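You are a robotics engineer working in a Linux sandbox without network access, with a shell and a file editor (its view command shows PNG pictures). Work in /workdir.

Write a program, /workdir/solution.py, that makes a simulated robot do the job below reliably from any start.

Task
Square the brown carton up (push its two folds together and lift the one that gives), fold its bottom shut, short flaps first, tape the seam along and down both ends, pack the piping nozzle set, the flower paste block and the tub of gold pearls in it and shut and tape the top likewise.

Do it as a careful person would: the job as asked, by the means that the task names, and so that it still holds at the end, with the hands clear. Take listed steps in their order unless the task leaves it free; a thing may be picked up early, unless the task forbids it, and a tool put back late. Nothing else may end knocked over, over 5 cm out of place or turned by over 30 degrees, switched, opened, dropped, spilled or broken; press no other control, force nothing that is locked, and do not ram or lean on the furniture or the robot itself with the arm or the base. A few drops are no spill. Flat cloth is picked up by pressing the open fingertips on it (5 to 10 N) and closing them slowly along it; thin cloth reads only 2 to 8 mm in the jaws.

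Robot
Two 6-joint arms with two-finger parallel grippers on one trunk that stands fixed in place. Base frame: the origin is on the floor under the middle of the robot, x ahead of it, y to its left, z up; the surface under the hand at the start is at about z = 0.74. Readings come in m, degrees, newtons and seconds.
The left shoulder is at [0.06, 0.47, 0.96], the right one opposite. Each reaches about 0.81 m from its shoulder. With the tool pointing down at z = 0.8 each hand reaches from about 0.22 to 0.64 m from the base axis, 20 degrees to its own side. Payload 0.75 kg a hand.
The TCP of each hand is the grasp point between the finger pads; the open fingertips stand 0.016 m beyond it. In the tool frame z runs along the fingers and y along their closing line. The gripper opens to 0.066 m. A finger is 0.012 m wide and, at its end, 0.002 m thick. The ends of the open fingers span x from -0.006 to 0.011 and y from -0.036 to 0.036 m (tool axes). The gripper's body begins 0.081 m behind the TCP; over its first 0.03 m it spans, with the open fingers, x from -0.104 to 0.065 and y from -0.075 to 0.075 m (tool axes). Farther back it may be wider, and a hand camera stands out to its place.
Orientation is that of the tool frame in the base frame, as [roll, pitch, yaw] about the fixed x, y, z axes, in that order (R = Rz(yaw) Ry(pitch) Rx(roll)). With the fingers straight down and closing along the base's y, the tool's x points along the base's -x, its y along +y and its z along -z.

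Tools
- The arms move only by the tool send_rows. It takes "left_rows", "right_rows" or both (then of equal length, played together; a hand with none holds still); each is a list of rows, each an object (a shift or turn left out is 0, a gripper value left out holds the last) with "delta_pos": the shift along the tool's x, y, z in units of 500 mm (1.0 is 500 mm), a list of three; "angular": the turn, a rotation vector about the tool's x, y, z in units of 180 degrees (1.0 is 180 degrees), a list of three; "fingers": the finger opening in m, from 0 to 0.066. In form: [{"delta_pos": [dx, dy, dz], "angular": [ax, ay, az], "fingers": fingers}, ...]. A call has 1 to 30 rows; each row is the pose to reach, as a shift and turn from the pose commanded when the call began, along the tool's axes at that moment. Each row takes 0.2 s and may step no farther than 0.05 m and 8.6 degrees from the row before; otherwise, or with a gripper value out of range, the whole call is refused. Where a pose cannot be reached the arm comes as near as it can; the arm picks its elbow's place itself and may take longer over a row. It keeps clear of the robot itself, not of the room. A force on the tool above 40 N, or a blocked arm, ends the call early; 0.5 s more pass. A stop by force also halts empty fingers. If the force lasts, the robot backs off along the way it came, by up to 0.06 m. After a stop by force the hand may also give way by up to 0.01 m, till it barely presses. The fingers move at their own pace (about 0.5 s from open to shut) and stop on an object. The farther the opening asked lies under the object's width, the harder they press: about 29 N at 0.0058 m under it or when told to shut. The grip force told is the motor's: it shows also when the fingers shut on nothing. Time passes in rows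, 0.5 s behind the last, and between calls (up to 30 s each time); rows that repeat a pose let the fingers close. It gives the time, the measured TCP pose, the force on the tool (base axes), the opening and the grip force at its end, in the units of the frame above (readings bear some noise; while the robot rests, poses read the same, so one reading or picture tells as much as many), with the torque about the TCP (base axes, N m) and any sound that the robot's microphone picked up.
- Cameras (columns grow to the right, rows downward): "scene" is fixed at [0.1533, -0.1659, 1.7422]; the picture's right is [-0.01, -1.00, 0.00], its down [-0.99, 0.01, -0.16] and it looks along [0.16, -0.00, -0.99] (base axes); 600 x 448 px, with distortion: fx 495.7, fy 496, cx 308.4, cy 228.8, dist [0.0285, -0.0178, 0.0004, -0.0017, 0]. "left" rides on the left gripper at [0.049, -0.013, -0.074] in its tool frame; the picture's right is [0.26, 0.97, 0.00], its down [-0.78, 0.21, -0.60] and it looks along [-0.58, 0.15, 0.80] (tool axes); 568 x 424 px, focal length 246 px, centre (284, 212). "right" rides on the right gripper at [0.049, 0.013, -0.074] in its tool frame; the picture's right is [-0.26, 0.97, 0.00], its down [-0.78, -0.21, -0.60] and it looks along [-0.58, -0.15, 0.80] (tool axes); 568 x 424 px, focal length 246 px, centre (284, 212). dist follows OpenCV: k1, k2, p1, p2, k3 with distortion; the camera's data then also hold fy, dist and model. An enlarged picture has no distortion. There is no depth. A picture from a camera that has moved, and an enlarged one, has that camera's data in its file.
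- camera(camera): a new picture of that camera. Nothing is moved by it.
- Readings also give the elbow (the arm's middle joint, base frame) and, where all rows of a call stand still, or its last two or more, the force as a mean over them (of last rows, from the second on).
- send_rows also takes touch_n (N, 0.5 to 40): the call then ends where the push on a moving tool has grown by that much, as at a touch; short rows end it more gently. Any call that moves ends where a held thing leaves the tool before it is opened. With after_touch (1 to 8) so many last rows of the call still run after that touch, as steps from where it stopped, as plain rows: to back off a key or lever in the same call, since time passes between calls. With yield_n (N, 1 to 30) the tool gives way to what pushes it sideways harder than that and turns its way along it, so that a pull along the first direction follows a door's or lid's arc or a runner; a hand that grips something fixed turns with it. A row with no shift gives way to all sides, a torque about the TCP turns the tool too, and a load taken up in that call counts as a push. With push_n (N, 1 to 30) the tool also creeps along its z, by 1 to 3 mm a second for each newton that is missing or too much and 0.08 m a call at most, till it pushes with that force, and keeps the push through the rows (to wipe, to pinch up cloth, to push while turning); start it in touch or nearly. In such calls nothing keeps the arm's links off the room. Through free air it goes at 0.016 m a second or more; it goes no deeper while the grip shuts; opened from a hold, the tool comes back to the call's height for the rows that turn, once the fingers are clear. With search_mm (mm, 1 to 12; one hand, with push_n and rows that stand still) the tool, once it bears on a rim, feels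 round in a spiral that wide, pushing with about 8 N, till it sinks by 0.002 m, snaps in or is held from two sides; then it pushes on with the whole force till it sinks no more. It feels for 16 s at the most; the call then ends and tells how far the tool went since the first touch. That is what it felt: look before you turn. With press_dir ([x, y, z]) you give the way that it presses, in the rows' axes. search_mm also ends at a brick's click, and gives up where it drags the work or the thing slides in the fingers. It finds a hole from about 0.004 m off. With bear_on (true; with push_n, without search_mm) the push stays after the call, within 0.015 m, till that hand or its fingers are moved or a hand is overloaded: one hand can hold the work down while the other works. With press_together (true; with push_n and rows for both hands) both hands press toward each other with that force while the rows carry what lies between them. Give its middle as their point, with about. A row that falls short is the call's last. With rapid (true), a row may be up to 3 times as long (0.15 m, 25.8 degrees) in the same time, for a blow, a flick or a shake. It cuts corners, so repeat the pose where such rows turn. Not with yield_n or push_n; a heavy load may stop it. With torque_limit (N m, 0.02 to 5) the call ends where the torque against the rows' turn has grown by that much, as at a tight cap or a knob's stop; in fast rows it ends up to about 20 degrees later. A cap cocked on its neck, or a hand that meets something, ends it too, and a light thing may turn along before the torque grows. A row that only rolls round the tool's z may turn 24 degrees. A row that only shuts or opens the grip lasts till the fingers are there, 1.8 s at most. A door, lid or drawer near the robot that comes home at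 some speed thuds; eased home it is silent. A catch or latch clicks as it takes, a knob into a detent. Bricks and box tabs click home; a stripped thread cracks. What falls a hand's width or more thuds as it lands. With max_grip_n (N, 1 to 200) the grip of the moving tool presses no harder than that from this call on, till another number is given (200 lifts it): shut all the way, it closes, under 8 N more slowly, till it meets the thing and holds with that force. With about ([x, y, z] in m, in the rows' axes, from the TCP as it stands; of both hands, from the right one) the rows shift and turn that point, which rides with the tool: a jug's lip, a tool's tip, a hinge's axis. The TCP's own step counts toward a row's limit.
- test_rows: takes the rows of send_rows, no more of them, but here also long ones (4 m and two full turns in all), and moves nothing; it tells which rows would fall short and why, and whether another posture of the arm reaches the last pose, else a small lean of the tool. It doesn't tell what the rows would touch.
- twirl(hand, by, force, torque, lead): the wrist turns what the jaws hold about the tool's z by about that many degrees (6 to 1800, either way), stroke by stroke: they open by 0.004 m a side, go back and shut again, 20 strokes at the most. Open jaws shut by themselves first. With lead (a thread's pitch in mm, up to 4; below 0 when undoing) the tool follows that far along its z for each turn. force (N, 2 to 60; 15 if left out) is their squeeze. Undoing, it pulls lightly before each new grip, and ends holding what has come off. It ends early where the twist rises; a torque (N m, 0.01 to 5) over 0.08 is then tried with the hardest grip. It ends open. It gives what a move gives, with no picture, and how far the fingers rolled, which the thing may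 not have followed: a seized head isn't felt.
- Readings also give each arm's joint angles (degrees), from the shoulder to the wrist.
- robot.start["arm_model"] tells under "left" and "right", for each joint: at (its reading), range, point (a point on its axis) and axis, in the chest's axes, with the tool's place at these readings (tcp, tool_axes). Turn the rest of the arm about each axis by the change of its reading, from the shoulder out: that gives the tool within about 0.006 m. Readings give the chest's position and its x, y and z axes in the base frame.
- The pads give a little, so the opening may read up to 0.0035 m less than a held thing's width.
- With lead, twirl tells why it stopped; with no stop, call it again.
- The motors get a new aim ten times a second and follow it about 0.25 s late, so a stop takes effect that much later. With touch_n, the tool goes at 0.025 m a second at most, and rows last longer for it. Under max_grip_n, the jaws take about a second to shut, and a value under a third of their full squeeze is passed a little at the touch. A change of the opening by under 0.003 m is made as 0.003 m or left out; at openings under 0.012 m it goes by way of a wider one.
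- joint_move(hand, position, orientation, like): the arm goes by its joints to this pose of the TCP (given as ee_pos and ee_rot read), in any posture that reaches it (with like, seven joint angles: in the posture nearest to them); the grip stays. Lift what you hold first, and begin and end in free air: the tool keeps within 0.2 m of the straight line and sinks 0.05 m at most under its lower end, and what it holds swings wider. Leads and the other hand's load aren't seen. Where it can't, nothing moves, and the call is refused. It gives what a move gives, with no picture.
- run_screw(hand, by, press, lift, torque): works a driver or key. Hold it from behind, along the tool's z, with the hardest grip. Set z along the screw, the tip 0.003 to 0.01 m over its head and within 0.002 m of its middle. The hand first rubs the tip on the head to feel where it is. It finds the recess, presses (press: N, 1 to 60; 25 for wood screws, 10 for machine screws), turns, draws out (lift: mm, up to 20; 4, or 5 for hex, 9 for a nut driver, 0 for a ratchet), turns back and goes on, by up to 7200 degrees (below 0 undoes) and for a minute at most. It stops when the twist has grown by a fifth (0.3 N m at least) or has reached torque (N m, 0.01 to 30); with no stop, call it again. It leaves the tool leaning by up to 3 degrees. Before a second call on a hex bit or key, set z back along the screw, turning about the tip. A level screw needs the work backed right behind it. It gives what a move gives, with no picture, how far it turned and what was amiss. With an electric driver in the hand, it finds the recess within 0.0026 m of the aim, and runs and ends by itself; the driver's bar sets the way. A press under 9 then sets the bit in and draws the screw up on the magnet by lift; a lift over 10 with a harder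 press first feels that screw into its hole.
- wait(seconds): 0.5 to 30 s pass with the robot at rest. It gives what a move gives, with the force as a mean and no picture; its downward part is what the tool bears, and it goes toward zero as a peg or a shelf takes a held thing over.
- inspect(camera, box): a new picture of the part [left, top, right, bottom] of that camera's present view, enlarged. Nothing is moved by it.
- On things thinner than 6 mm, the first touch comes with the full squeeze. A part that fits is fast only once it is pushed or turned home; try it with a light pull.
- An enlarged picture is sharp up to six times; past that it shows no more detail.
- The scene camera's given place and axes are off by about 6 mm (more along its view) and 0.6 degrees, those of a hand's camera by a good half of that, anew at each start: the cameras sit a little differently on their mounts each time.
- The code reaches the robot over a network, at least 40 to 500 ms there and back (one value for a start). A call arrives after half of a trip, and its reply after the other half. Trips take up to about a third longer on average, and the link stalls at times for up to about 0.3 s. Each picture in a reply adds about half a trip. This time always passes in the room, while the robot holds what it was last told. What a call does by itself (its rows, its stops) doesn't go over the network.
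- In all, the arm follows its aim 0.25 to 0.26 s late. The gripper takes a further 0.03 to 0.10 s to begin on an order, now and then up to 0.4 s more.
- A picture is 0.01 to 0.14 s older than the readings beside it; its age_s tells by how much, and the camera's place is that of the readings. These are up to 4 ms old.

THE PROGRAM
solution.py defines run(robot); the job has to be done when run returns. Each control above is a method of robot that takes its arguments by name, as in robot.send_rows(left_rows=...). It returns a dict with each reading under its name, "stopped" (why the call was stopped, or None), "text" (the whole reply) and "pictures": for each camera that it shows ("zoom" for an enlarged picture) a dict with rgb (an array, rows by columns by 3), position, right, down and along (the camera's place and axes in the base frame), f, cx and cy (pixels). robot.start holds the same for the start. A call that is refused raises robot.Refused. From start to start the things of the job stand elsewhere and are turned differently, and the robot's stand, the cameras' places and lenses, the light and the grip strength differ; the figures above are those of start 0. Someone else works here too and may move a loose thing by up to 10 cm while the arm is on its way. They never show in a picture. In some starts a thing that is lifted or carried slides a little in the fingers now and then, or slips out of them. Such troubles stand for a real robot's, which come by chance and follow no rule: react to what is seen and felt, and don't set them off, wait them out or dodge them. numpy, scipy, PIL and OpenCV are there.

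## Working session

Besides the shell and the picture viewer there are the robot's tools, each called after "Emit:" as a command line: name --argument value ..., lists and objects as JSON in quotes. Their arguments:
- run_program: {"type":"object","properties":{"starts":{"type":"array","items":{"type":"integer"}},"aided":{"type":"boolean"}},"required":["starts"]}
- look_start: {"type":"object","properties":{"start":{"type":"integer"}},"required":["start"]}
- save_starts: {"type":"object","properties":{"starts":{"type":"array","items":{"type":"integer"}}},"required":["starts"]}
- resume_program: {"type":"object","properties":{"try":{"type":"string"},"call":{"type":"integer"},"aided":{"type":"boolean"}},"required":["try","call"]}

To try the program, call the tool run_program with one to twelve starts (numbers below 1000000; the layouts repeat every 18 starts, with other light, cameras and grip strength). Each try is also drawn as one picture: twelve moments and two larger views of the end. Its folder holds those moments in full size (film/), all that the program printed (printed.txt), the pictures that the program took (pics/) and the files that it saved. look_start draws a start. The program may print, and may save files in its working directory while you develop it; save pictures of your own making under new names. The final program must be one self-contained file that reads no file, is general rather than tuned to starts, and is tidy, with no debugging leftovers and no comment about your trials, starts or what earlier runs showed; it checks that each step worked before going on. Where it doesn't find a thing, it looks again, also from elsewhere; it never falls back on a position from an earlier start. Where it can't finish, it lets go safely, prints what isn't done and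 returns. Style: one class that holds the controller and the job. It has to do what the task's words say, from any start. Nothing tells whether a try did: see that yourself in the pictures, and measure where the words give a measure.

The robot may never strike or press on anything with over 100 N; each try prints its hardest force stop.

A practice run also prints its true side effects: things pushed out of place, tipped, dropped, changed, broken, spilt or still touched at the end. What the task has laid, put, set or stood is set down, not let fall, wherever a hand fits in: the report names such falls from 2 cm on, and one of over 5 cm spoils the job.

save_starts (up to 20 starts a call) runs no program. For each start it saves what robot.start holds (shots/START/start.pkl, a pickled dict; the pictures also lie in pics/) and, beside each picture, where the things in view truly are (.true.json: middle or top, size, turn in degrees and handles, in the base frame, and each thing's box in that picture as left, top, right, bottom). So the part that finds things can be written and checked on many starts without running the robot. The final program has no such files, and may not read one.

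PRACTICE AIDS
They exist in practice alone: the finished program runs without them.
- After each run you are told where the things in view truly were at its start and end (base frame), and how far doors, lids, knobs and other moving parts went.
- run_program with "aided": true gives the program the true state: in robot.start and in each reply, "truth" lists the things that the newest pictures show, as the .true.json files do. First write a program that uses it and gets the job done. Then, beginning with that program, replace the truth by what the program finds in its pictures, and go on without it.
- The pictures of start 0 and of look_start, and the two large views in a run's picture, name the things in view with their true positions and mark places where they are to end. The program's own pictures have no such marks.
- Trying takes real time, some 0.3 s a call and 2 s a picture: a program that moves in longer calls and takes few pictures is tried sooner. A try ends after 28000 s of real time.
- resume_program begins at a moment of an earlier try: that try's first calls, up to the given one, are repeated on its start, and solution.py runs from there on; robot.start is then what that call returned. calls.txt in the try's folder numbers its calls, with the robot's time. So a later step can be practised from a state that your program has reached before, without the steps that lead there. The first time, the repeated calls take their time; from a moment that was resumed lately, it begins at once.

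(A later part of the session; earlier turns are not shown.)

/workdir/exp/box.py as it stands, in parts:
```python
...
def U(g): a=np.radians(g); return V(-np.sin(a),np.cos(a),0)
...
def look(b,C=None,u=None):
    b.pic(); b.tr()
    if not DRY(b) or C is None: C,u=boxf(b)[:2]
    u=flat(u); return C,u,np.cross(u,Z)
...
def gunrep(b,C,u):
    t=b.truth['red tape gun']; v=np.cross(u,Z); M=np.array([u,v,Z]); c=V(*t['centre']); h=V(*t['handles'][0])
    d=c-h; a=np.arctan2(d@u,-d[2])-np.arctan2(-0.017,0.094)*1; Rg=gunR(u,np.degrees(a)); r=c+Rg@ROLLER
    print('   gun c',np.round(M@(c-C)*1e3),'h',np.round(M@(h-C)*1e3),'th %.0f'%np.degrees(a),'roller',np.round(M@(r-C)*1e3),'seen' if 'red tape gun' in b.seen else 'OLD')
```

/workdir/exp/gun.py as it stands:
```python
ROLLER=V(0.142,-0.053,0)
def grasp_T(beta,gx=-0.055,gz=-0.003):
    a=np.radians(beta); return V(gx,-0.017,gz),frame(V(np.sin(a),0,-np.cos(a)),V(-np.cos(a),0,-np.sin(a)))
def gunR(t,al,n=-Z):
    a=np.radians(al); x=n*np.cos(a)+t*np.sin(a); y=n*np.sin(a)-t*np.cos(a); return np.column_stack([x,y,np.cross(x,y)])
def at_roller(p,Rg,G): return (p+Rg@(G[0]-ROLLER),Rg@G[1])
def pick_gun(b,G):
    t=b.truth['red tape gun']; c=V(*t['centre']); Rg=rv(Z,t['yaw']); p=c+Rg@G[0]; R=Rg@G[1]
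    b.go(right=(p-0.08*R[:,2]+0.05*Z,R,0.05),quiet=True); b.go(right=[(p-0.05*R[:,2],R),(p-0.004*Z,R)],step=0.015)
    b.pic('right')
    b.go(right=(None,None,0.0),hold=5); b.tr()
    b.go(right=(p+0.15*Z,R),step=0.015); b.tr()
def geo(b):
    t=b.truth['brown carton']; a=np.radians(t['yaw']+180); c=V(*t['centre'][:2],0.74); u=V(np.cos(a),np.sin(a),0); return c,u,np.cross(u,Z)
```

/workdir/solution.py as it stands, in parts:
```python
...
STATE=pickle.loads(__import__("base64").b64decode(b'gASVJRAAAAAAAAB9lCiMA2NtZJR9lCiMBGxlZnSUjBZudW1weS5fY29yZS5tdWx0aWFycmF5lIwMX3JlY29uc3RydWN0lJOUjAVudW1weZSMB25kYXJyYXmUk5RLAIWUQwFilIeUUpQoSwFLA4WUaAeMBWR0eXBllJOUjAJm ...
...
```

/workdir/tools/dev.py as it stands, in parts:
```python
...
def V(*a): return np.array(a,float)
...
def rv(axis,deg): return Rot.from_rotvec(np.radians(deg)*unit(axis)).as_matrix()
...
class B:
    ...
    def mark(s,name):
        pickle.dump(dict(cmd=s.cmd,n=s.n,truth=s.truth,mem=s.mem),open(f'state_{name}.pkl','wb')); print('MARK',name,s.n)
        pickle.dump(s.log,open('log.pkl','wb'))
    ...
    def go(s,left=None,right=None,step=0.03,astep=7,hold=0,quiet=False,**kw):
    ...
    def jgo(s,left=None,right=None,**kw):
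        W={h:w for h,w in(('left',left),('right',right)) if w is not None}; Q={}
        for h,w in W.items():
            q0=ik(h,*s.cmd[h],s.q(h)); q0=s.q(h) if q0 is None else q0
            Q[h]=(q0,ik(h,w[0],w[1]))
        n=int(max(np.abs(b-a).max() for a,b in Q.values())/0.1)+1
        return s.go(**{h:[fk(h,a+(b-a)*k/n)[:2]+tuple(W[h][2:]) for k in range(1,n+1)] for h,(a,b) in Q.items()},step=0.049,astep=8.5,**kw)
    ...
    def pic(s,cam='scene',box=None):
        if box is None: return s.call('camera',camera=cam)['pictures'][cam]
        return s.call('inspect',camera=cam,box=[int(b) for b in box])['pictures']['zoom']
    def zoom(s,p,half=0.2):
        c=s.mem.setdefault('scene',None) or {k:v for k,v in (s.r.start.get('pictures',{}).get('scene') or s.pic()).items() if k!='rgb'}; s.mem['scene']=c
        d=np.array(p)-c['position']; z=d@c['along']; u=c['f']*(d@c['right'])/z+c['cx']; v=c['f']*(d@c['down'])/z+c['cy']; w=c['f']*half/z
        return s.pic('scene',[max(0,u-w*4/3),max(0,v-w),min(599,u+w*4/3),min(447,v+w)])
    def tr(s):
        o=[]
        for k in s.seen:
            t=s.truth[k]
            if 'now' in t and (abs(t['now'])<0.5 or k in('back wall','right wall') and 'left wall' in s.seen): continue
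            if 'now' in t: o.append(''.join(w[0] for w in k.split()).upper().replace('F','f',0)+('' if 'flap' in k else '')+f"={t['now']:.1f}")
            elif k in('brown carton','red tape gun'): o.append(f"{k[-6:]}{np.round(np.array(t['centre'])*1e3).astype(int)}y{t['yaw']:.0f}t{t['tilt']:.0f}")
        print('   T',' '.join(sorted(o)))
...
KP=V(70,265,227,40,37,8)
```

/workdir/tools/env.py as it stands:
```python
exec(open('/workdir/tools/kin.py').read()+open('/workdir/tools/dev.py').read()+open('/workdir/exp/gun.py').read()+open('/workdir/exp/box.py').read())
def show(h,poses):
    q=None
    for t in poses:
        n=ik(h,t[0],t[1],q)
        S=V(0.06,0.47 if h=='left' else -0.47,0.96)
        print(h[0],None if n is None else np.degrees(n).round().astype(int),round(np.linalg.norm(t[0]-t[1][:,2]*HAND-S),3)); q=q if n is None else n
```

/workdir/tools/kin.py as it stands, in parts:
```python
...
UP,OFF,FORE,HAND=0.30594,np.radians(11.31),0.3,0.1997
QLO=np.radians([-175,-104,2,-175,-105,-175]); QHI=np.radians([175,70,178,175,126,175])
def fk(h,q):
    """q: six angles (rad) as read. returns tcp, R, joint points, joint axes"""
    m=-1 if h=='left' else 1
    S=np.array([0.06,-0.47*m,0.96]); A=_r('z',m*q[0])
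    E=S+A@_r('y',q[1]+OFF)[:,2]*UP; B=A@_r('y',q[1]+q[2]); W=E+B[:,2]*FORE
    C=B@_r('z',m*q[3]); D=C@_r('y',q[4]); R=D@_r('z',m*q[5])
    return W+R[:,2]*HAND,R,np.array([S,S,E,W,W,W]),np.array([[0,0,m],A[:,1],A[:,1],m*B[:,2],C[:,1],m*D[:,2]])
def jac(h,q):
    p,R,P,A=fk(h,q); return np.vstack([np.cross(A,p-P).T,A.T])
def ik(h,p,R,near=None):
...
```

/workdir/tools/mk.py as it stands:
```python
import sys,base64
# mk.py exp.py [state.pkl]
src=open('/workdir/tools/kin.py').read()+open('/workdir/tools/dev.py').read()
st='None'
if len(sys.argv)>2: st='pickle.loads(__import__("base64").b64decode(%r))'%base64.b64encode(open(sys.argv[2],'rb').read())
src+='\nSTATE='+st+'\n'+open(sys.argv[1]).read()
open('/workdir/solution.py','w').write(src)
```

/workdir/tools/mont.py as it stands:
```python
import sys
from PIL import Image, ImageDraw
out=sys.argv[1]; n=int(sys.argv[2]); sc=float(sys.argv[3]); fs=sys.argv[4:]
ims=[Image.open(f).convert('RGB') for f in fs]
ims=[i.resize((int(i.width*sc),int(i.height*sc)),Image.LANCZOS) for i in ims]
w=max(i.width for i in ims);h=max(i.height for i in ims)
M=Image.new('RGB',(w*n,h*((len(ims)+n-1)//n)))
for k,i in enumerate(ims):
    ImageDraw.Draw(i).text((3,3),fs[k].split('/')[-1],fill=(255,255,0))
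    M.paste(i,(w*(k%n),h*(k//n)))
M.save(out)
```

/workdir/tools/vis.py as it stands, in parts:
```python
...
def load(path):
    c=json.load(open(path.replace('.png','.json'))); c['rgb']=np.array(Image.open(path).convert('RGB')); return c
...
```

```bash
cd /workdir; ls runs/031_start15/pics/*.png | tail -6; python3 tools/mont.py out/m.png 2 1 $(ls runs/031_start15/pics/*.png | tail -4)
```

```text
runs/031_start15/pics/209_scene.png
runs/031_start15/pics/214_right.png
runs/031_start15/pics/216_right.png
runs/031_start15/pics/217_left.png
runs/031_start15/pics/218_scene.png
runs/031_start15/pics/219_zoom.png
```

View /workdir/out/m.png

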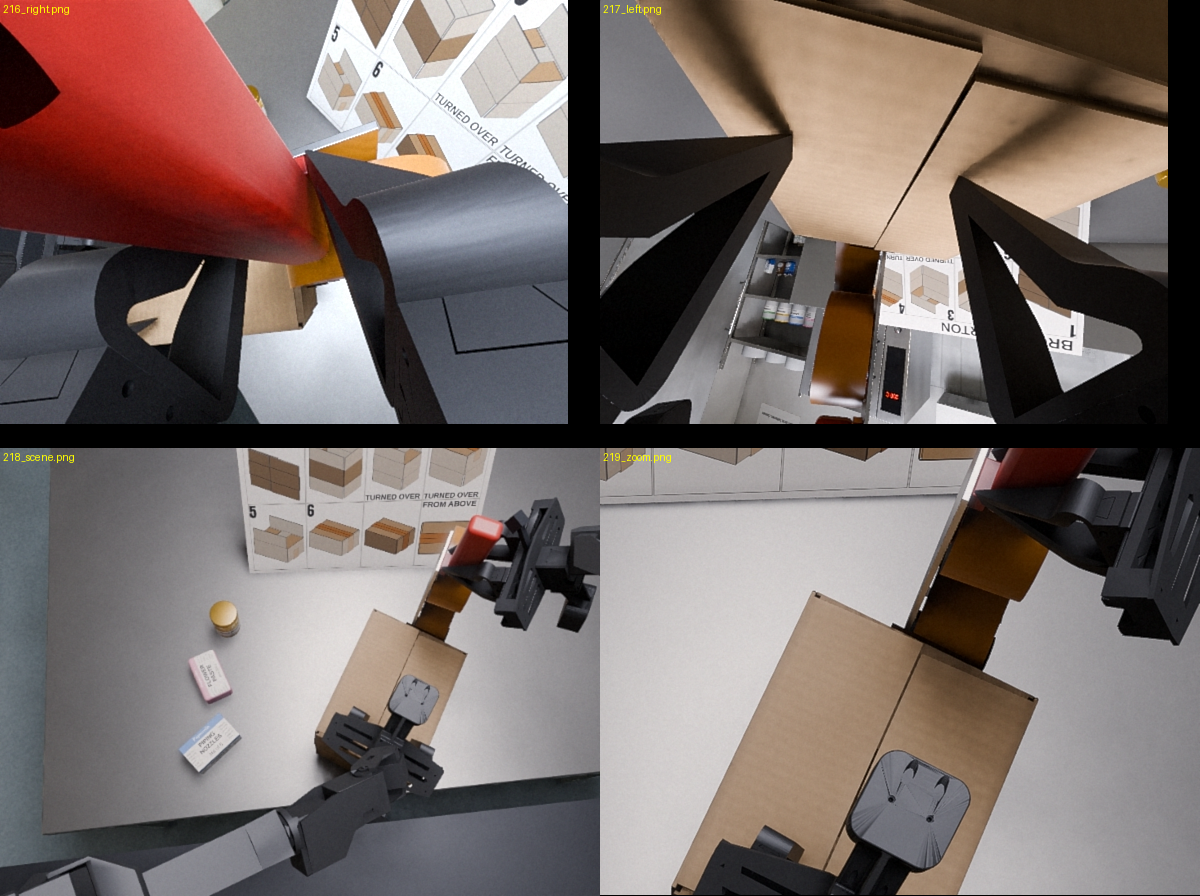

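```bash
cd /workdir; cat exp/gun.py exp/box.py > exp/e25.py; cat >> exp/e25.py <<'E'
def run(robot):
    b=B(robot,STATE); C,u,v=look(b,V(0.356,-0.034,0.866),U(58)); G=grasp_T(35)
    P=lambda a,z,th:at_roller(C+a*u+z*Z+0.005*v,gunR(u,th),G)
    def mv(*L,step=0.005):
        b.go(right=[P(*l) for l in L],step=step); gunrep(b,C,u)
    mv((-0.098,0.075,5)); mv((-0.098,0.092,5)); mv((-0.08,0.085,5)); b.pic('left'); b.tr()
    mv((-0.06,0.065,5)); mv((-0.03,0.06,8)); b.tr(); b.pic('left'); b.zoom(C-0.1*u+0.05*Z,0.15); b.mark('a')
    mv((-0.03,0.06,25)); mv((-0.03,0.06,40));  b.pic('left'); mv((-0.03,0.06,50)); mv((-0.03,0.06,58)); b.pic('left'); b.mark('b')
    mv((-0.03,0.11,50)); b.pic('left'); b.tr(); b.zoom(C-0.1*u+0.05*Z,0.15); b.mark('c')
E
python3 tools/mk.py exp/e25.py runs/031_start15/state_b.pkl;  python3 tools/dry.py runs/031_start15 165
```

```text
dry ok, calls to 183 sim s 20
```

Emit:
resume_program --try "031_start15" --call 165 --aided true

```text
start 15: the program ran to its end; ended at 320 s after 19 calls; force stops 0; side effects: kit carton front bottom is still touched; kit gun is still touched; picture: runs/032_start15/film.png
truly, at the start (base frame, m): brown carton middle [0.429, 0.009, 0.742], turned -82.0 degrees; piping nozzle set middle [0.338, 0.259, 0.76], turned -52.0 degrees; brown carton inside top [0.385, 0.002, 0.818], turned -82.0 degrees; flower paste block middle [0.457, 0.253, 0.757], turned 19.0 degrees; tub of gold pearls middle [0.557, 0.218, 0.772], turned -65.0 degrees; brown carton back bottom flap middle [0.363, -0.153, 0.751], turned to 0.0 degrees (shut 90.0, open 0.0); brown carton back wall middle [0.451, -0.14, 0.751], turned to 178.0 degrees (shut 90.0, open 0.0); brown carton front bottom flap middle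 [0.341, -0.004, 0.742], turned to 0.0 degrees (shut 90.0, open 0.0); brown carton left bottom flap middle [0.34, 0.026, 0.748], turned to 0.0 degrees (shut 90.0, open 0.0); brown carton left wall middle [0.424, 0.038, 0.748], turned to 2.0 degrees (shut 90.0, open 0.0); brown carton back top flap middle [0.539, -0.127, 0.751], turned to 0.0 degrees (shut 90.0, open 0.0); brown carton front top flap middle [0.517, 0.022, 0.742], turned to 0.0 degrees (shut 90.0, open 0.0); brown carton left top flap middle [0.508, 0.051, 0.748], turned to 0.0 degrees (shut 90.0, open 0.0); red tape gun middle [0.421, -0.368, 0.769], turned 25.0 degrees; carton leaflet middle [0.738, -0.047, 0.873], turned -94.0 degrees
truly, at the end (base frame, m): brown carton middle [0.314, -0.097, 0.866], turned -32.0 degrees; piping nozzle set middle [0.338, 0.259, 0.76], turned -52.0 degrees; brown carton inside top [0.355, -0.032, 0.911], turned -32.0 degrees; flower paste block middle [0.458, 0.254, 0.757], turned 19.0 degrees; tub of gold pearls middle [0.557, 0.218, 0.772], turned -65.0 degrees; brown carton left bottom flap middle [0.298, 0.001, 0.913], turned to 90.0 degrees (shut 90.0, open 0.0); brown carton front bottom flap middle [0.334, -0.065, 0.917], turned to 90.3 degrees (shut 90.0, open 0.0); red tape gun middle [0.516, -0.13, 1.01], turned 150.0 degrees; brown carton left wall middle [0.266, 0.023, 0.866], turned to 87.6 degrees (shut 90.0, open 0.0); brown carton back bottom flap middle [0.38, -0.002, 0.917], turned to 90.3 degrees (shut 90.0, open 0.0); brown carton right bottom flap middle [0.417, -0.068, 0.913], turned to 90.0 degrees (shut 90.0, open 0.0); brown carton back wall middle [0.4, 0.03, 0.866], turned to 92.4 degrees (shut 90.0, open 0.0); brown carton left top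 flap middle [0.266, 0.023, 0.781], turned to 0.0 degrees (shut 90.0, open 0.0); brown carton right wall middle [0.448, -0.09, 0.866], turned to 87.6 degrees (shut 90.0, open 0.0); carton leaflet middle [0.738, -0.047, 0.873], turned -94.0 degrees
truly, parts that move: brown carton back bottom flap turns from 90 (shut) to 0 (open) degrees: 0 at the start, 0 to 90.3 on the way, 90.3 at the end; brown carton back wall turns from 90 (shut) to 0 (open) degrees: 178 at the start, 92.4 to 178 on the way, 92.4 at the end; brown carton front bottom flap turns from 90 (shut) to 0 (open) degrees: 0 at the start, 0 to 90.3 on the way, 90.3 at the end; brown carton left bottom flap turns from 90 (shut) to 0 (open) degrees: 0 at the start, 0 to 90 on the way, 90 at the end; brown carton left wall turns from 90 (shut) to 0 (open) degrees: 2 at the start, 2 to 87.6 on the way, 87.6 at the end; brown carton back top flap turns from 90 (shut) to 0 (open) degrees: 0 at the start, 0 to 0 on the way, 0 at the end; brown carton front top flap turns from 90 (shut) to 0 (open) degrees: 0 at the start, 0 to 2.1 on the way, 1.1 at the end; brown carton left top flap turns from 90 (shut) to 0 (open) degrees: 0 at the start, 0 to 0 on the way, 0 at the end
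   T BBF=89.7 FBF=90.2 LBF=89.9 LW=87.5 RBF=89.9 carton[314 -97 866]y-32t90 pe gun[ 504 -134 1037]y171t89
167 R p[ 490 -107 1124] e[  0  -2 -11] a[-0.7  1.2 -0.2] F[-8 -5 -6] o21.8 q[ 32  11  79  35  46 142]
   gun c [-167.   -1.  210.] h [-160.   -1.  305.] th 6 roller [-99.  -1.  75.] seen
168 R p[ 490 -106 1140] e[  0  -1 -11] a[-0.7  1.2 -0.2] F[-7 -3 -8] o21.8 q[ 32  12  75  33  48 144]
   gun c [-167.   -1.  227.] h [-160.   -1.  322.] th 6 roller [-99.  -1.  92.] seen
169 R p[ 481  -96 1121] e[  7   0 -23] a[-1.5  2.3 -0.2] F[ 9  5 -2] o21.8 q[ 34  12  78  32  46 145]
   gun c [-153.    4.  208.] h [-147.    5.  303.] th 7 roller [-83.   4.  73.] seen
   T BBF=89.7 FBF=90.2 LBF=89.9 LW=87.6 RBF=89.9 carton[314 -97 866]y-32t90 pe gun[ 489 -111 1074]y158t89
  !! 171 ['heard: rip']
171 R p[ 464  -86 1112] e[  7  -1 -12] a[-0.5  1.6 -0.9] F[8 4 2] o21.8 q[ 36   9  84  33  40 146]
   gun c [-134.    3.  198.] h [-129.    3.  293.] th 7 roller [-65.   3.  63.] seen
  !! 172 ['heard: rip']
172 R p[ 446  -77 1107] e[ 6 -2 -9] a[ 0.4  2.  -1.1] F[8 5 3] o21.8 q[ 38   8  87  36  39 147]
   gun c [-110.    2.  193.] h [-112.    2.  288.] th 11 roller [-31.   2.  64.] seen
   T BBF=90.2 FBF=90.3 LBF=90.0 LW=87.6 RBF=90.0 carton[314 -97 866]y-32t90 pe gun[ 452  -89 1059]y148t90
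MARK a 175
176 R p[ 485 -105 1080] e[ -1  -2 -10] a[-0.9  0.9 -0.1] F[-6 -3 -4] o21.8 q[ 28  15  84  55  50 138]
   gun c [-144.   -1.  168.] h [-170.   -1.  260.] th 26 roller [-34.  -1.  64.] seen
177 R p[ 517 -124 1044] e[ -1  -2 -10] a[-0.8  0.7  0. ] F[-8 -2 -4] o21.8 q[ 21  24  80  67  59 135]
   gun c [-169.    0.  138.] h [-218.   -1.  219.] th 41 roller [-35.   0.  67.] seen
179 R p[ 537 -138 1019] e[ 2 -5 -6] a[-0.4  0.5 -0.6] F[-6 -3 -2] o21.8 q[ 18  30  78  74  64 136]
   gun c [-185.    0.  117.] h [-248.   -3.  189.] th 51 roller [-41.   0.  69.] seen
180 R p[ 551 -148  998] e[ 6 -8 -2] a[ 0.2  1.1 -1.5] F[-6 -3  1] o21.8 q[ 15  36  76  79  68 137]
   gun c [-198.   -1.  102.] h [-270.   -3.  163.] th 60 roller [-48.  -1.  77.] seen
MARK b 181
182 R p[ 539 -135 1045] e[  4  -2 -30] a[-1.1  1.8  0.4] F[ 4  1 -7] o21.8 q[ 18  30  72  70  67 142]
   gun c [-186.    1.  143.] h [-250.    2.  215.] th 52 roller [-42.   1.  97.] seen
   T BBF=90.3 FBF=90.3 LBF=90.0 LW=87.6 RBF=90.0 carton[314 -97 866]y-32t90 pe gun[ 516 -130 1009]y150t90
MARK c 184
```

```bash
cd /workdir; python3 tools/mont.py out/m.png 3 0.8 $(ls runs/032_start15/pics/*left.png | tail -5) $(ls runs/032_start15/pics/*zoom.png | tail -1)
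```

```text
(no output)
```

View /workdir/out/m.png

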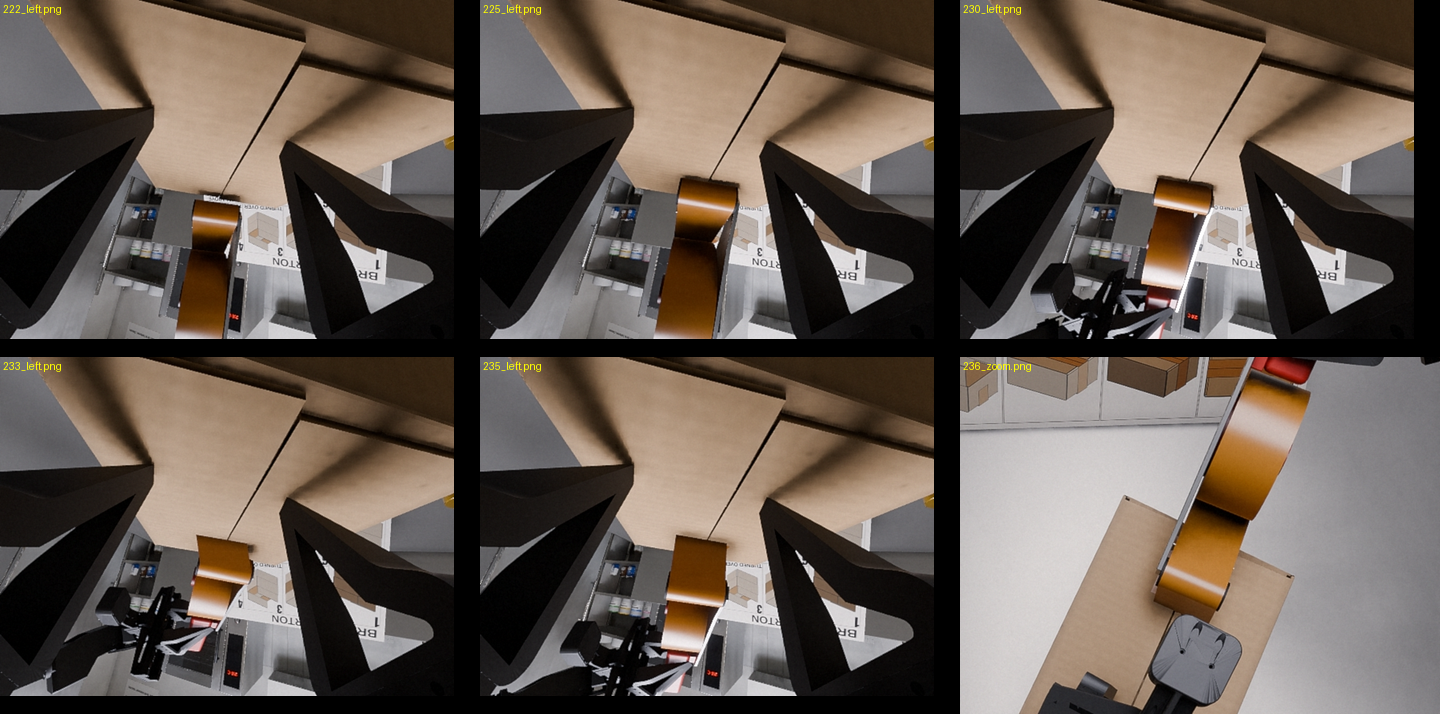

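```bash
cd /workdir
ls runs/00[2-5]*/pics/*zoom.png | head -20; ls out
```

```text
runs/002_start6/pics/001_zoom.png
runs/002_start6/pics/002_zoom.png
runs/002_start6/pics/003_zoom.png
runs/002_start6/pics/004_zoom.png
runs/002_start6/pics/005_zoom.png
runs/002_start6/pics/006_zoom.png
runs/002_start6/pics/007_zoom.png
runs/002_start6/pics/008_zoom.png
runs/003_start6/pics/006_zoom.png
runs/003_start6/pics/009_zoom.png
runs/003_start6/pics/014_zoom.png
runs/003_start6/pics/017_zoom.png
runs/004_start6/pics/005_zoom.png
runs/004_start6/pics/016_zoom.png
runs/004_start6/pics/020_zoom.png
runs/004_start6/pics/022_zoom.png
runs/005_start15/pics/011_zoom.png
runs/005_start15/pics/012_zoom.png
runs/005_start15/pics/023_zoom.png
runs/005_start15/pics/024_zoom.png
m.png
starts0.png
starts1.png
```

```bash
cd /workdir; python3 tools/mont.py out/m.png 4 0.5 runs/002_start6/pics/*zoom.png runs/003_start6/pics/*zoom.png runs/004_start6/pics/*zoom.png
```

```text
(no output)
```

View /workdir/out/m.png

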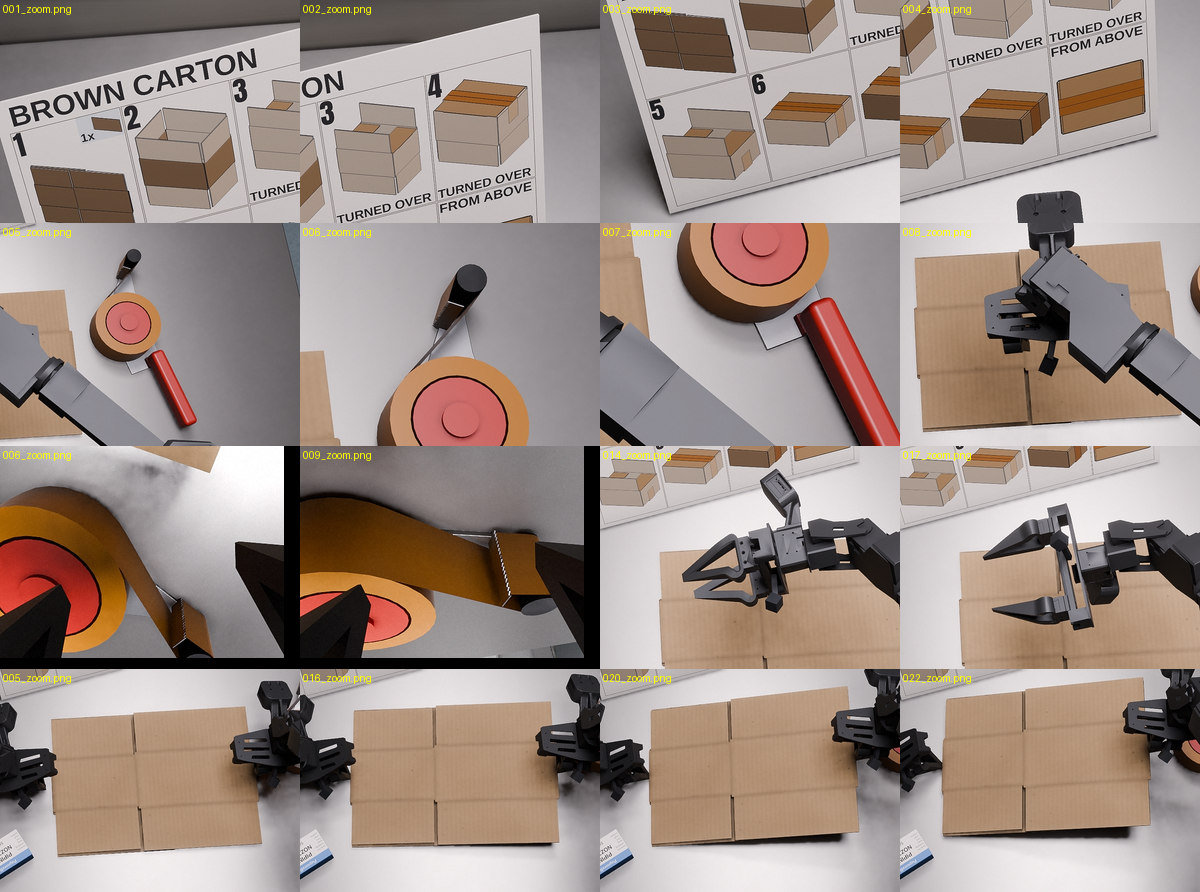

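View /workdir/runs/032_start15/film.png

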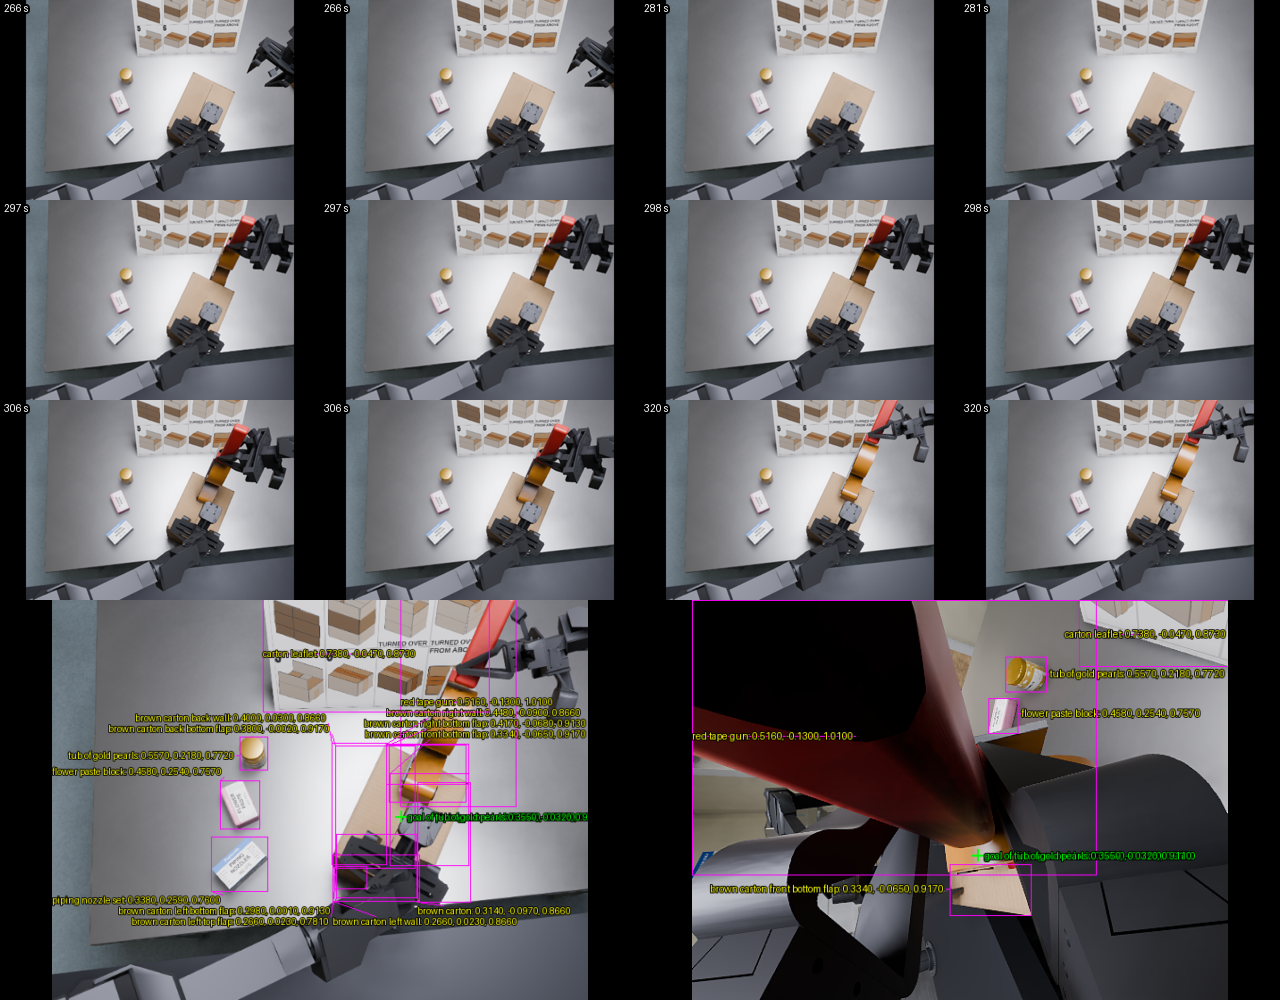

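```bash
cd /workdir; ls runs/032_start15; python3 - <<'E'
import json,glob,numpy as np
for s in range(18):
    T={}
    for f in glob.glob(f'shots/{s}/pics/*.true.json'):
        d=json.load(open(f)); d=d if isinstance(d,list) else [v for v in d.values() if isinstance(v,list)][0]
        for t in d: T[t['name']]=t
    g=lambda k:('%4d %4d %4d'%(T[k]['centre'][0]*1e3,T[k]['centre'][1]*1e3,T[k]['yaw']) if k in T else '   -    -    -')
    print('%2d'%s,'|'.join(g(k) for k in('brown carton','carton leaflet','red tape gun','piping nozzle set','flower paste block','tub of gold pearls')))
E
```

```text
calls.txt
film
film.png
log.pkl
pics
printed.txt
solution.py
state_a.pkl
state_b.pkl
state_c.pkl
 0  320 -150  -90| 640 -225  -90| 345 -545   10| 276  102   77| 350   75  -90| 445   55  -90
 1  361  -90  -87| 698 -216  -87| 387 -444    2| 277   89  -81| 379  150  -91| 520  115 -116
 2  411 -183 -121| 704 -187  -99| 406 -515    4| 297   88  -96| 410  108   78| 509   83  -73
 3  396 -130  -75|   -    -    -| 427 -450   13| 320   71  -23| 437   96  -63| 553  106  -63
 4  361  -96  -90| 682 -145  -96| 415 -482   -2| 286  167  114| 398  140 -172| 491  114  -91
 5  320  -50  -90| 640 -125  -90|   -    -    -| 230  166 -111| 336  212  -60| 445  155  -90
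 6    -    -    -| 758 -135  -79| 456 -496   16| 331   64  118| 442  145  -42| 561  100 -102
 7    -    -    -| 795 -191  -79| 502 -554   14| 406   11  168| 519   45  -83| 600   86  -97
 8  318  -72 -119| 579 -124  -92| 335 -440    1| 239  158 -105| 346  152   69| 466  174 -113
 9  395 -206 -121| 701 -301  -89| 393 -547   13| 283   86  -71| 405   45  -61| 494   50  -99
10  352  -18 -100| 708  -68  -92| 389 -362   20| 284  248   39| 398  242 -127| 494  216  -70
11  320 -100  -90| 640 -175  -90| 345 -495   10| 239   66 -116| 366   84   67| 445  105  -90
12  346  -27 -103| 630 -135  -91| 349 -373   22| 243  197  -85| 334  194  -75| 435  198 -106
13    -    -    -| 726 -250  -85| 429 -577   14| 354   29  -83| 439    5  -93| 525    2  -73
14  357 -128  -79| 704 -239 -101| 374 -508   23| 286  131  -15| 407  136  154| 513  115  -90
15  429    9  -82| 738  -47  -94| 421 -368   25| 338  259  -52| 457  253   19| 557  218  -65
16    -    -    -|   -    -    -|   -    -    -| 307  209   14| 420  137   74| 502  130  -94
17  320 -100  -90| 640 -175  -90| 345 -495   10| 230   92 -169| 350  125  -90| 445  105  -90
```

```bash
cd /workdir; cat > /tmp/s1.py <<'E'
exec(open('tools/env.py').read())
def GT(beta,flip,gx=-0.05):
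    p,R=grasp_T(beta,gx); return p,(R@rv(Z,180) if flip else R)
def path(C,u,G,th1,th2):
    L=[(-0.16,0.02,th1),(-0.12,0,th1),(-0.12,0.06,th1)]+[(a,0.066,th1+(th2-th1)*k) for a,k in zip(np.linspace(-0.1,0.11,12),np.linspace(0,1,12))]+[(0.12,0,th2),(0.12,0,-45),(0.13,0,-30)]
    return [at_roller(C+a*u+z*Z,gunR(u,th),G) for a,z,th in L]
S=V(0.06,-0.47,0.96)
def score(P):
    best=None
    for br in(0,1):
        q=ik('right',*P[0])
        if q is None: return None
        if br: q=q+V(0,0,0,np.pi,-2*q[4],np.pi); q[[3,5]]=(q[[3,5]]+np.pi)%(2*np.pi)-np.pi
        Q=[]
        for p in P:
            q=ik('right',*p,q)
            if q is None: return None
            Q.append(q)
        Q=np.array(Q); m=np.degrees(np.minimum(Q-QLO,QHI-Q).min()); s=np.degrees(np.abs(Q[:,4]).min()); d=max(np.linalg.norm(p-R[:,2]*HAND-S) for p,R in P)
        r=(round(m),round(s),round(d*1e3),br)
        if best is None or r[0]>best[0]: best=r
    return best
for beta in(0,20,35):
  for flip in(0,1):
    for C in(V(0.35,-0.04,0.866),V(0.35,-0.14,0.866),V(0.35,-0.14,0.794),V(0.42,-0.14,0.794)):
        print(beta,flip,C[:3],[score(path(C,U(g),GT(beta,flip),20,-65)) for g in(20,35,50,65)])
E
python3 /tmp/s1.py | sed 's/np.int64//g'
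```

```text
0 0 [ 0.35  -0.04   0.866] [None, (-84, 31, 547, 0), (-69, 27, 462, 0), (-48, 28, 474, 0)]
0 0 [ 0.35  -0.14   0.866] [(-87, 32, 525, 0), (-77, 29, 447, 0), (-64, 28, 375, 0), (-47, 31, 454, 0)]
0 0 [ 0.35  -0.14   0.794] [(-84, 51, 527, 0), (-72, 46, 450, 0), (-58, 45, 366, 0), (-41, 48, 445, 0)]
0 0 [ 0.42  -0.14   0.794] [(-80, 47, 533, 0), (-65, 43, 450, 0), (-47, 44, 433, 0), (-26, 49, 514, 0)]
0 1 [ 0.35  -0.04   0.866] [None, (19, 31, 547, 1), (34, 27, 462, 1), (41, 28, 474, 1)]
0 1 [ 0.35  -0.14   0.866] [(23, 32, 525, 1), (36, 29, 447, 1), (40, 28, 375, 1), (36, 31, 454, 1)]
0 1 [ 0.35  -0.14   0.794] [(15, 51, 527, 1), (26, 46, 450, 1), (33, 45, 366, 1), (28, 48, 445, 1)]
0 1 [ 0.42  -0.14   0.794] [(14, 47, 533, 1), (26, 43, 450, 1), (35, 44, 433, 1), (25, 49, 514, 1)]
20 0 [ 0.35  -0.04   0.866] [None, None, (-78, 7, 521, 0), (-89, 5, 515, 0)]
20 0 [ 0.35  -0.14   0.866] [(9, 8, 589, 0), (-82, 8, 511, 0), (-88, 6, 425, 0), (40, 4, 496, 0)]
20 0 [ 0.35  -0.14   0.794] [(-105, 13, 587, 0), (-97, 11, 507, 0), (-88, 9, 418, 0), (-75, 14, 478, 0)]
20 0 [ 0.42  -0.14   0.794] [(-102, 13, 592, 0), (-93, 8, 504, 0), (-80, 10, 466, 0), (-63, 16, 547, 0)]
20 1 [ 0.35  -0.04   0.866] [None, None, (28, 7, 521, 0), (41, 5, 515, 0)]
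20 1 [ 0.35  -0.14   0.866] [(9, 8, 589, 0), (29, 8, 511, 0), (43, 6, 425, 0), (42, 4, 496, 1)]
20 1 [ 0.35  -0.14   0.794] [(3, 13, 587, 1), (22, 11, 507, 1), (34, 9, 418, 1), (35, 14, 478, 1)]
20 1 [ 0.42  -0.14   0.794] [(1, 13, 592, 1), (22, 8, 504, 1), (35, 10, 466, 1), (26, 16, 547, 1)]
35 0 [ 0.35  -0.04   0.866] [None, None, (-55, 31, 571, 0), (-57, 29, 556, 0)]
35 0 [ 0.35  -0.14   0.866] [None, (-64, 30, 562, 0), (-65, 30, 477, 0), (-66, 27, 536, 0)]
35 0 [ 0.35  -0.14   0.794] [None, (-76, 16, 555, 0), (-80, 16, 465, 0), (-84, 13, 513, 0)]
35 0 [ 0.42  -0.14   0.794] [None, (-72, 17, 551, 0), (-77, 16, 503, 0), (-85, 9, 581, 0)]
35 1 [ 0.35  -0.04   0.866] [None, None, (19, 31, 571, 0), (36, 29, 556, 0)]
35 1 [ 0.35  -0.14   0.866] [None, (21, 30, 562, 0), (38, 30, 477, 0), (41, 27, 536, 0)]
35 1 [ 0.35  -0.14   0.794] [None, (14, 16, 555, 0), (30, 16, 465, 0), (38, 13, 513, 0)]
35 1 [ 0.42  -0.14   0.794] [None, (15, 17, 551, 0), (32, 16, 503, 0), (21, 9, 581, 0)]
```

```bash
cd /workdir; cat >> /tmp/s1.py <<'E'
E
python3 - <<'E'
src=open('/tmp/s1.py').read().split('for beta in')[0]; exec(src)
for beta in (0,10,35):
  for C,g in((V(0.35,-0.06,0.866),50),(V(0.35,-0.06,0.794),50)):
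    P=path(C,U(g),GT(beta,1),20,-65); q=ik('right',*P[0])
    if beta<20: q=q+V(0,0,0,np.pi,-2*q[4],np.pi); q[[3,5]]=(q[[3,5]]+np.pi)%(2*np.pi)-np.pi
    print(beta,C)
    for i,p in enumerate(P):
        q=ik('right',*p,q)
        if i in(0,2,6,10,14,15,17): print('  ',np.degrees(q).round().astype(int),np.round(p[0]-p[1][:,2]*HAND,2))
for beta in(0,35):
  G=GT(beta,1)
  print([np.degrees(ik('right',V(x,y,0.769)+rv(Z,a)@G[0],rv(Z,a)@G[1])).round().astype(int)[3:].tolist() for x,y,a in((.345,-.545,10),(.387,-.444,2),(.406,-.515,4),(.427,-.45,13),(.502,-.554,14),(.335,-.44,1),(.389,-.362,20),(.429,-.577,14))])
E
```

```text
0 [ 0.35  -0.06   0.866]
   [ 14  15 112 -50 -50  58] [ 0.42 -0.38  1.05]
   [ 20   7 114 -48 -43  60] [ 0.39 -0.35  1.09]
   [ 45  -4 121 -11 -28   6] [ 0.28 -0.25  1.13]
   [ 77   3 116  46 -39 -73] [ 0.14 -0.14  1.11]
   [  96   25   97   62  -54 -113] [ 0.02 -0.04  1.05]
   [  97   33   98   58  -59 -105] [ 0.01 -0.03  0.98]
   [ 88  17 110  52 -51 -69] [ 0.07 -0.09  1.05]
0 [ 0.35  -0.06   0.794]
   [ 14  24 115 -44 -58  47] [ 0.42 -0.38  0.98]
   [ 20  16 119 -40 -52  47] [ 0.39 -0.35  1.02]
   [ 45   4 128  -7 -42   2] [ 0.28 -0.25  1.05]
   [ 77  12 121  37 -49 -60] [ 0.14 -0.14  1.04]
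   [  96   33  100   56  -59 -103] [ 0.02 -0.04  0.97]
   [ 97  43  97  54 -64 -96] [ 0.01 -0.03  0.91]
   [ 88  26 112  46 -58 -59] [ 0.07 -0.09  0.98]
10 [ 0.35  -0.06   0.866]
   [ 13  13 108 -69 -43  75] [ 0.43 -0.38  1.09]
   [ 18   6 109 -71 -37  81] [ 0.4  -0.36  1.13]
   [ 45  -6 117 -21 -11  17] [ 0.28 -0.25  1.16]
   [ 79   3 110  72 -37 -97] [ 0.13 -0.12  1.14]
   [  98   28   90   78  -59 -126] [-0.   -0.02  1.06]
   [  99   35   90   74  -62 -117] [-0.01 -0.01  0.99]
   [ 90  16 105  72 -47 -86] [ 0.06 -0.07  1.08]
10 [ 0.35  -0.06   0.794]
   [ 13  21 112 -58 -48  60] [ 0.43 -0.38  1.01]
   [ 18  13 115 -57 -43  62] [ 0.4  -0.36  1.05]
   [ 45   0 125  -9 -25   5] [ 0.28 -0.25  1.09]
   [ 79  10 117  57 -42 -78] [ 0.13 -0.12  1.07]
   [  98   35   93   72  -62 -114] [-0.   -0.02  0.99]
   [  99   44   90   69  -65 -107] [-0.01 -0.01  0.92]
   [ 90  24 108  62 -52 -72] [ 0.06 -0.07  1.01]
35 [ 0.35  -0.06   0.866]
   [ 13  15  89  59  50 -56] [ 0.48 -0.37  1.16]
   [ 17   9  89  54  49 -47] [ 0.44 -0.35  1.2 ]
   [47 -4 98  2 31 -6] [ 0.29 -0.22  1.24]
   [ 83   9  89 -61  55  39] [ 0.11 -0.07  1.21]
   [101  41  60 -77  81  30] [-0.04  0.06  1.09]
   [101  46  62 -79  80  38] [-0.05  0.06  1.03]
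   [ 91  20  84 -63  57  53] [ 0.05 -0.02  1.15]
35 [ 0.35  -0.06   0.794]
   [ 13  20  97  69  44 -71] [ 0.48 -0.37  1.09]
   [ 17  13  99  65  42 -63] [ 0.44 -0.35  1.13]
   [ 47  -1 109   3  17  -8] [ 0.29 -0.22  1.17]
   [ 83  12  98 -70  49  54] [ 0.11 -0.07  1.13]
   [101  45  66 -79  79  40] [-0.04  0.06  1.02]
   [101  53  64 -80  78  46] [-0.05  0.06  0.96]
   [ 91  25  91 -71  53  66] [ 0.05 -0.02  1.08]
[[0, 25, 147], [0, 27, 179], [0, 30, 164], [0, 32, 166], [0, 43, 150], [0, 22, -178], [0, 29, 175], [0, 36, 143]]
[[120, 32, 8], [179, 32, 0], [147, 27, 8], [149, 25, 10], [97, 22, 48], [-176, 42, 1], [169, 28, 2], [99, 27, 34]]
```

```bash
cd /workdir
cat >> exp/box.py <<'E'
def GT(beta,gx=-0.045):
    p,R=grasp_T(beta,gx); return p,R@rv(Z,180)
def other(q):
    q=q+V(0,0,0,np.pi,-2*q[4],np.pi); q[[3,5]]=(q[[3,5]]+np.pi)%(2*np.pi)-np.pi; return q
def jq(b,h,Q,f=None,**kw):
    q=ik(h,*b.cmd[h],b.q(h)); L=[]
    for t in Q:
        n=int(np.abs(t-q).max()/0.1)+1; L+=[fk(h,q+(t-q)*k/n)[:2]+(f,) for k in range(1,n+1)]; q=t
    return b.go(**{h:L},step=0.049,astep=8.5,**kw)
def load(h,t,q,F,at,W=4.5,com=None):
    """command that holds the gun's weight and presses with F at point at"""
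    q=ik(h,t[0],t[1],q); J=jac(h,q); F=np.array(F,float)
    w=np.r_[F+W*Z,np.cross(at-t[0],F)+np.cross(com-t[0],W*Z)]
    return fk(h,q+J.T@w/KP)[:2],q
E
cat exp/gun.py exp/box.py > exp/e26.py; cat >> exp/e26.py <<'E'
def run(robot):
    b=B(robot,STATE); C,u,v=look(b,V(0.356,-0.034,0.866),U(58)); G=GT(0)
    t=b.truth['red tape gun']; c=V(*t['centre']); Rg=rv(Z,t['yaw']); p=c+Rg@G[0]; R=Rg@G[1]
    b.jgo(right=(p+0.12*Z,R,0.05),quiet=True); b.go(right=(p-0.003*Z,R),step=0.015)
    b.go(right=(None,None,0.0),hold=4,quiet=True)
    b.go(right=(p+0.28*Z,R),step=0.02); b.pic(); b.tr()
    def P(a,z,th,Fu=0,Fz=0):
        at=C+a*u+z*Z; Rg=gunR(u,th); o,b.mem['q']=load('right',at_roller(at,Rg,G),b.mem['q'],Fu*u+Fz*Z,at,com=at+Rg@V(-0.11,0.05,0)); return o
    b.mem['q']=other(ik('right',*at_roller(C-0.19*u+0.06*Z,gunR(u,20),G)))
    jq(b,'right',[b.mem['q']]); b.pic(); gunrep(b,C,u); b.mark('a')
    def mv(*L,step=0.005):
        b.go(right=[P(*l) for l in L],step=step); gunrep(b,C,u)
    mv((-0.15,-0.005,20),(-0.125,-0.005,20),step=0.012)
    mv((-0.12,-0.005,20,4)); mv((-0.12,0.01,20,4)); mv((-0.12,0.01,20,6)); mv((-0.12,0.025,20,6)); mv((-0.12,0.025,20,8)); mv((-0.12,0.05,20,8)); b.tr(); b.mark('b')
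    mv((-0.117,0.063,20,5,-2),(-0.108,0.067,20,3,-6),(-0.09,0.066,15,2,-9)); mv((-0.05,0.066,5,2,-9)); b.tr(); b.pic('left'); b.pic(); b.mark('c')
E
python3 tools/mk.py exp/e26.py runs/030_start15/state_b.pkl;  python3 tools/dry.py runs/030_start15 148
```

```text
dry ok, calls to 167 sim s 34
```

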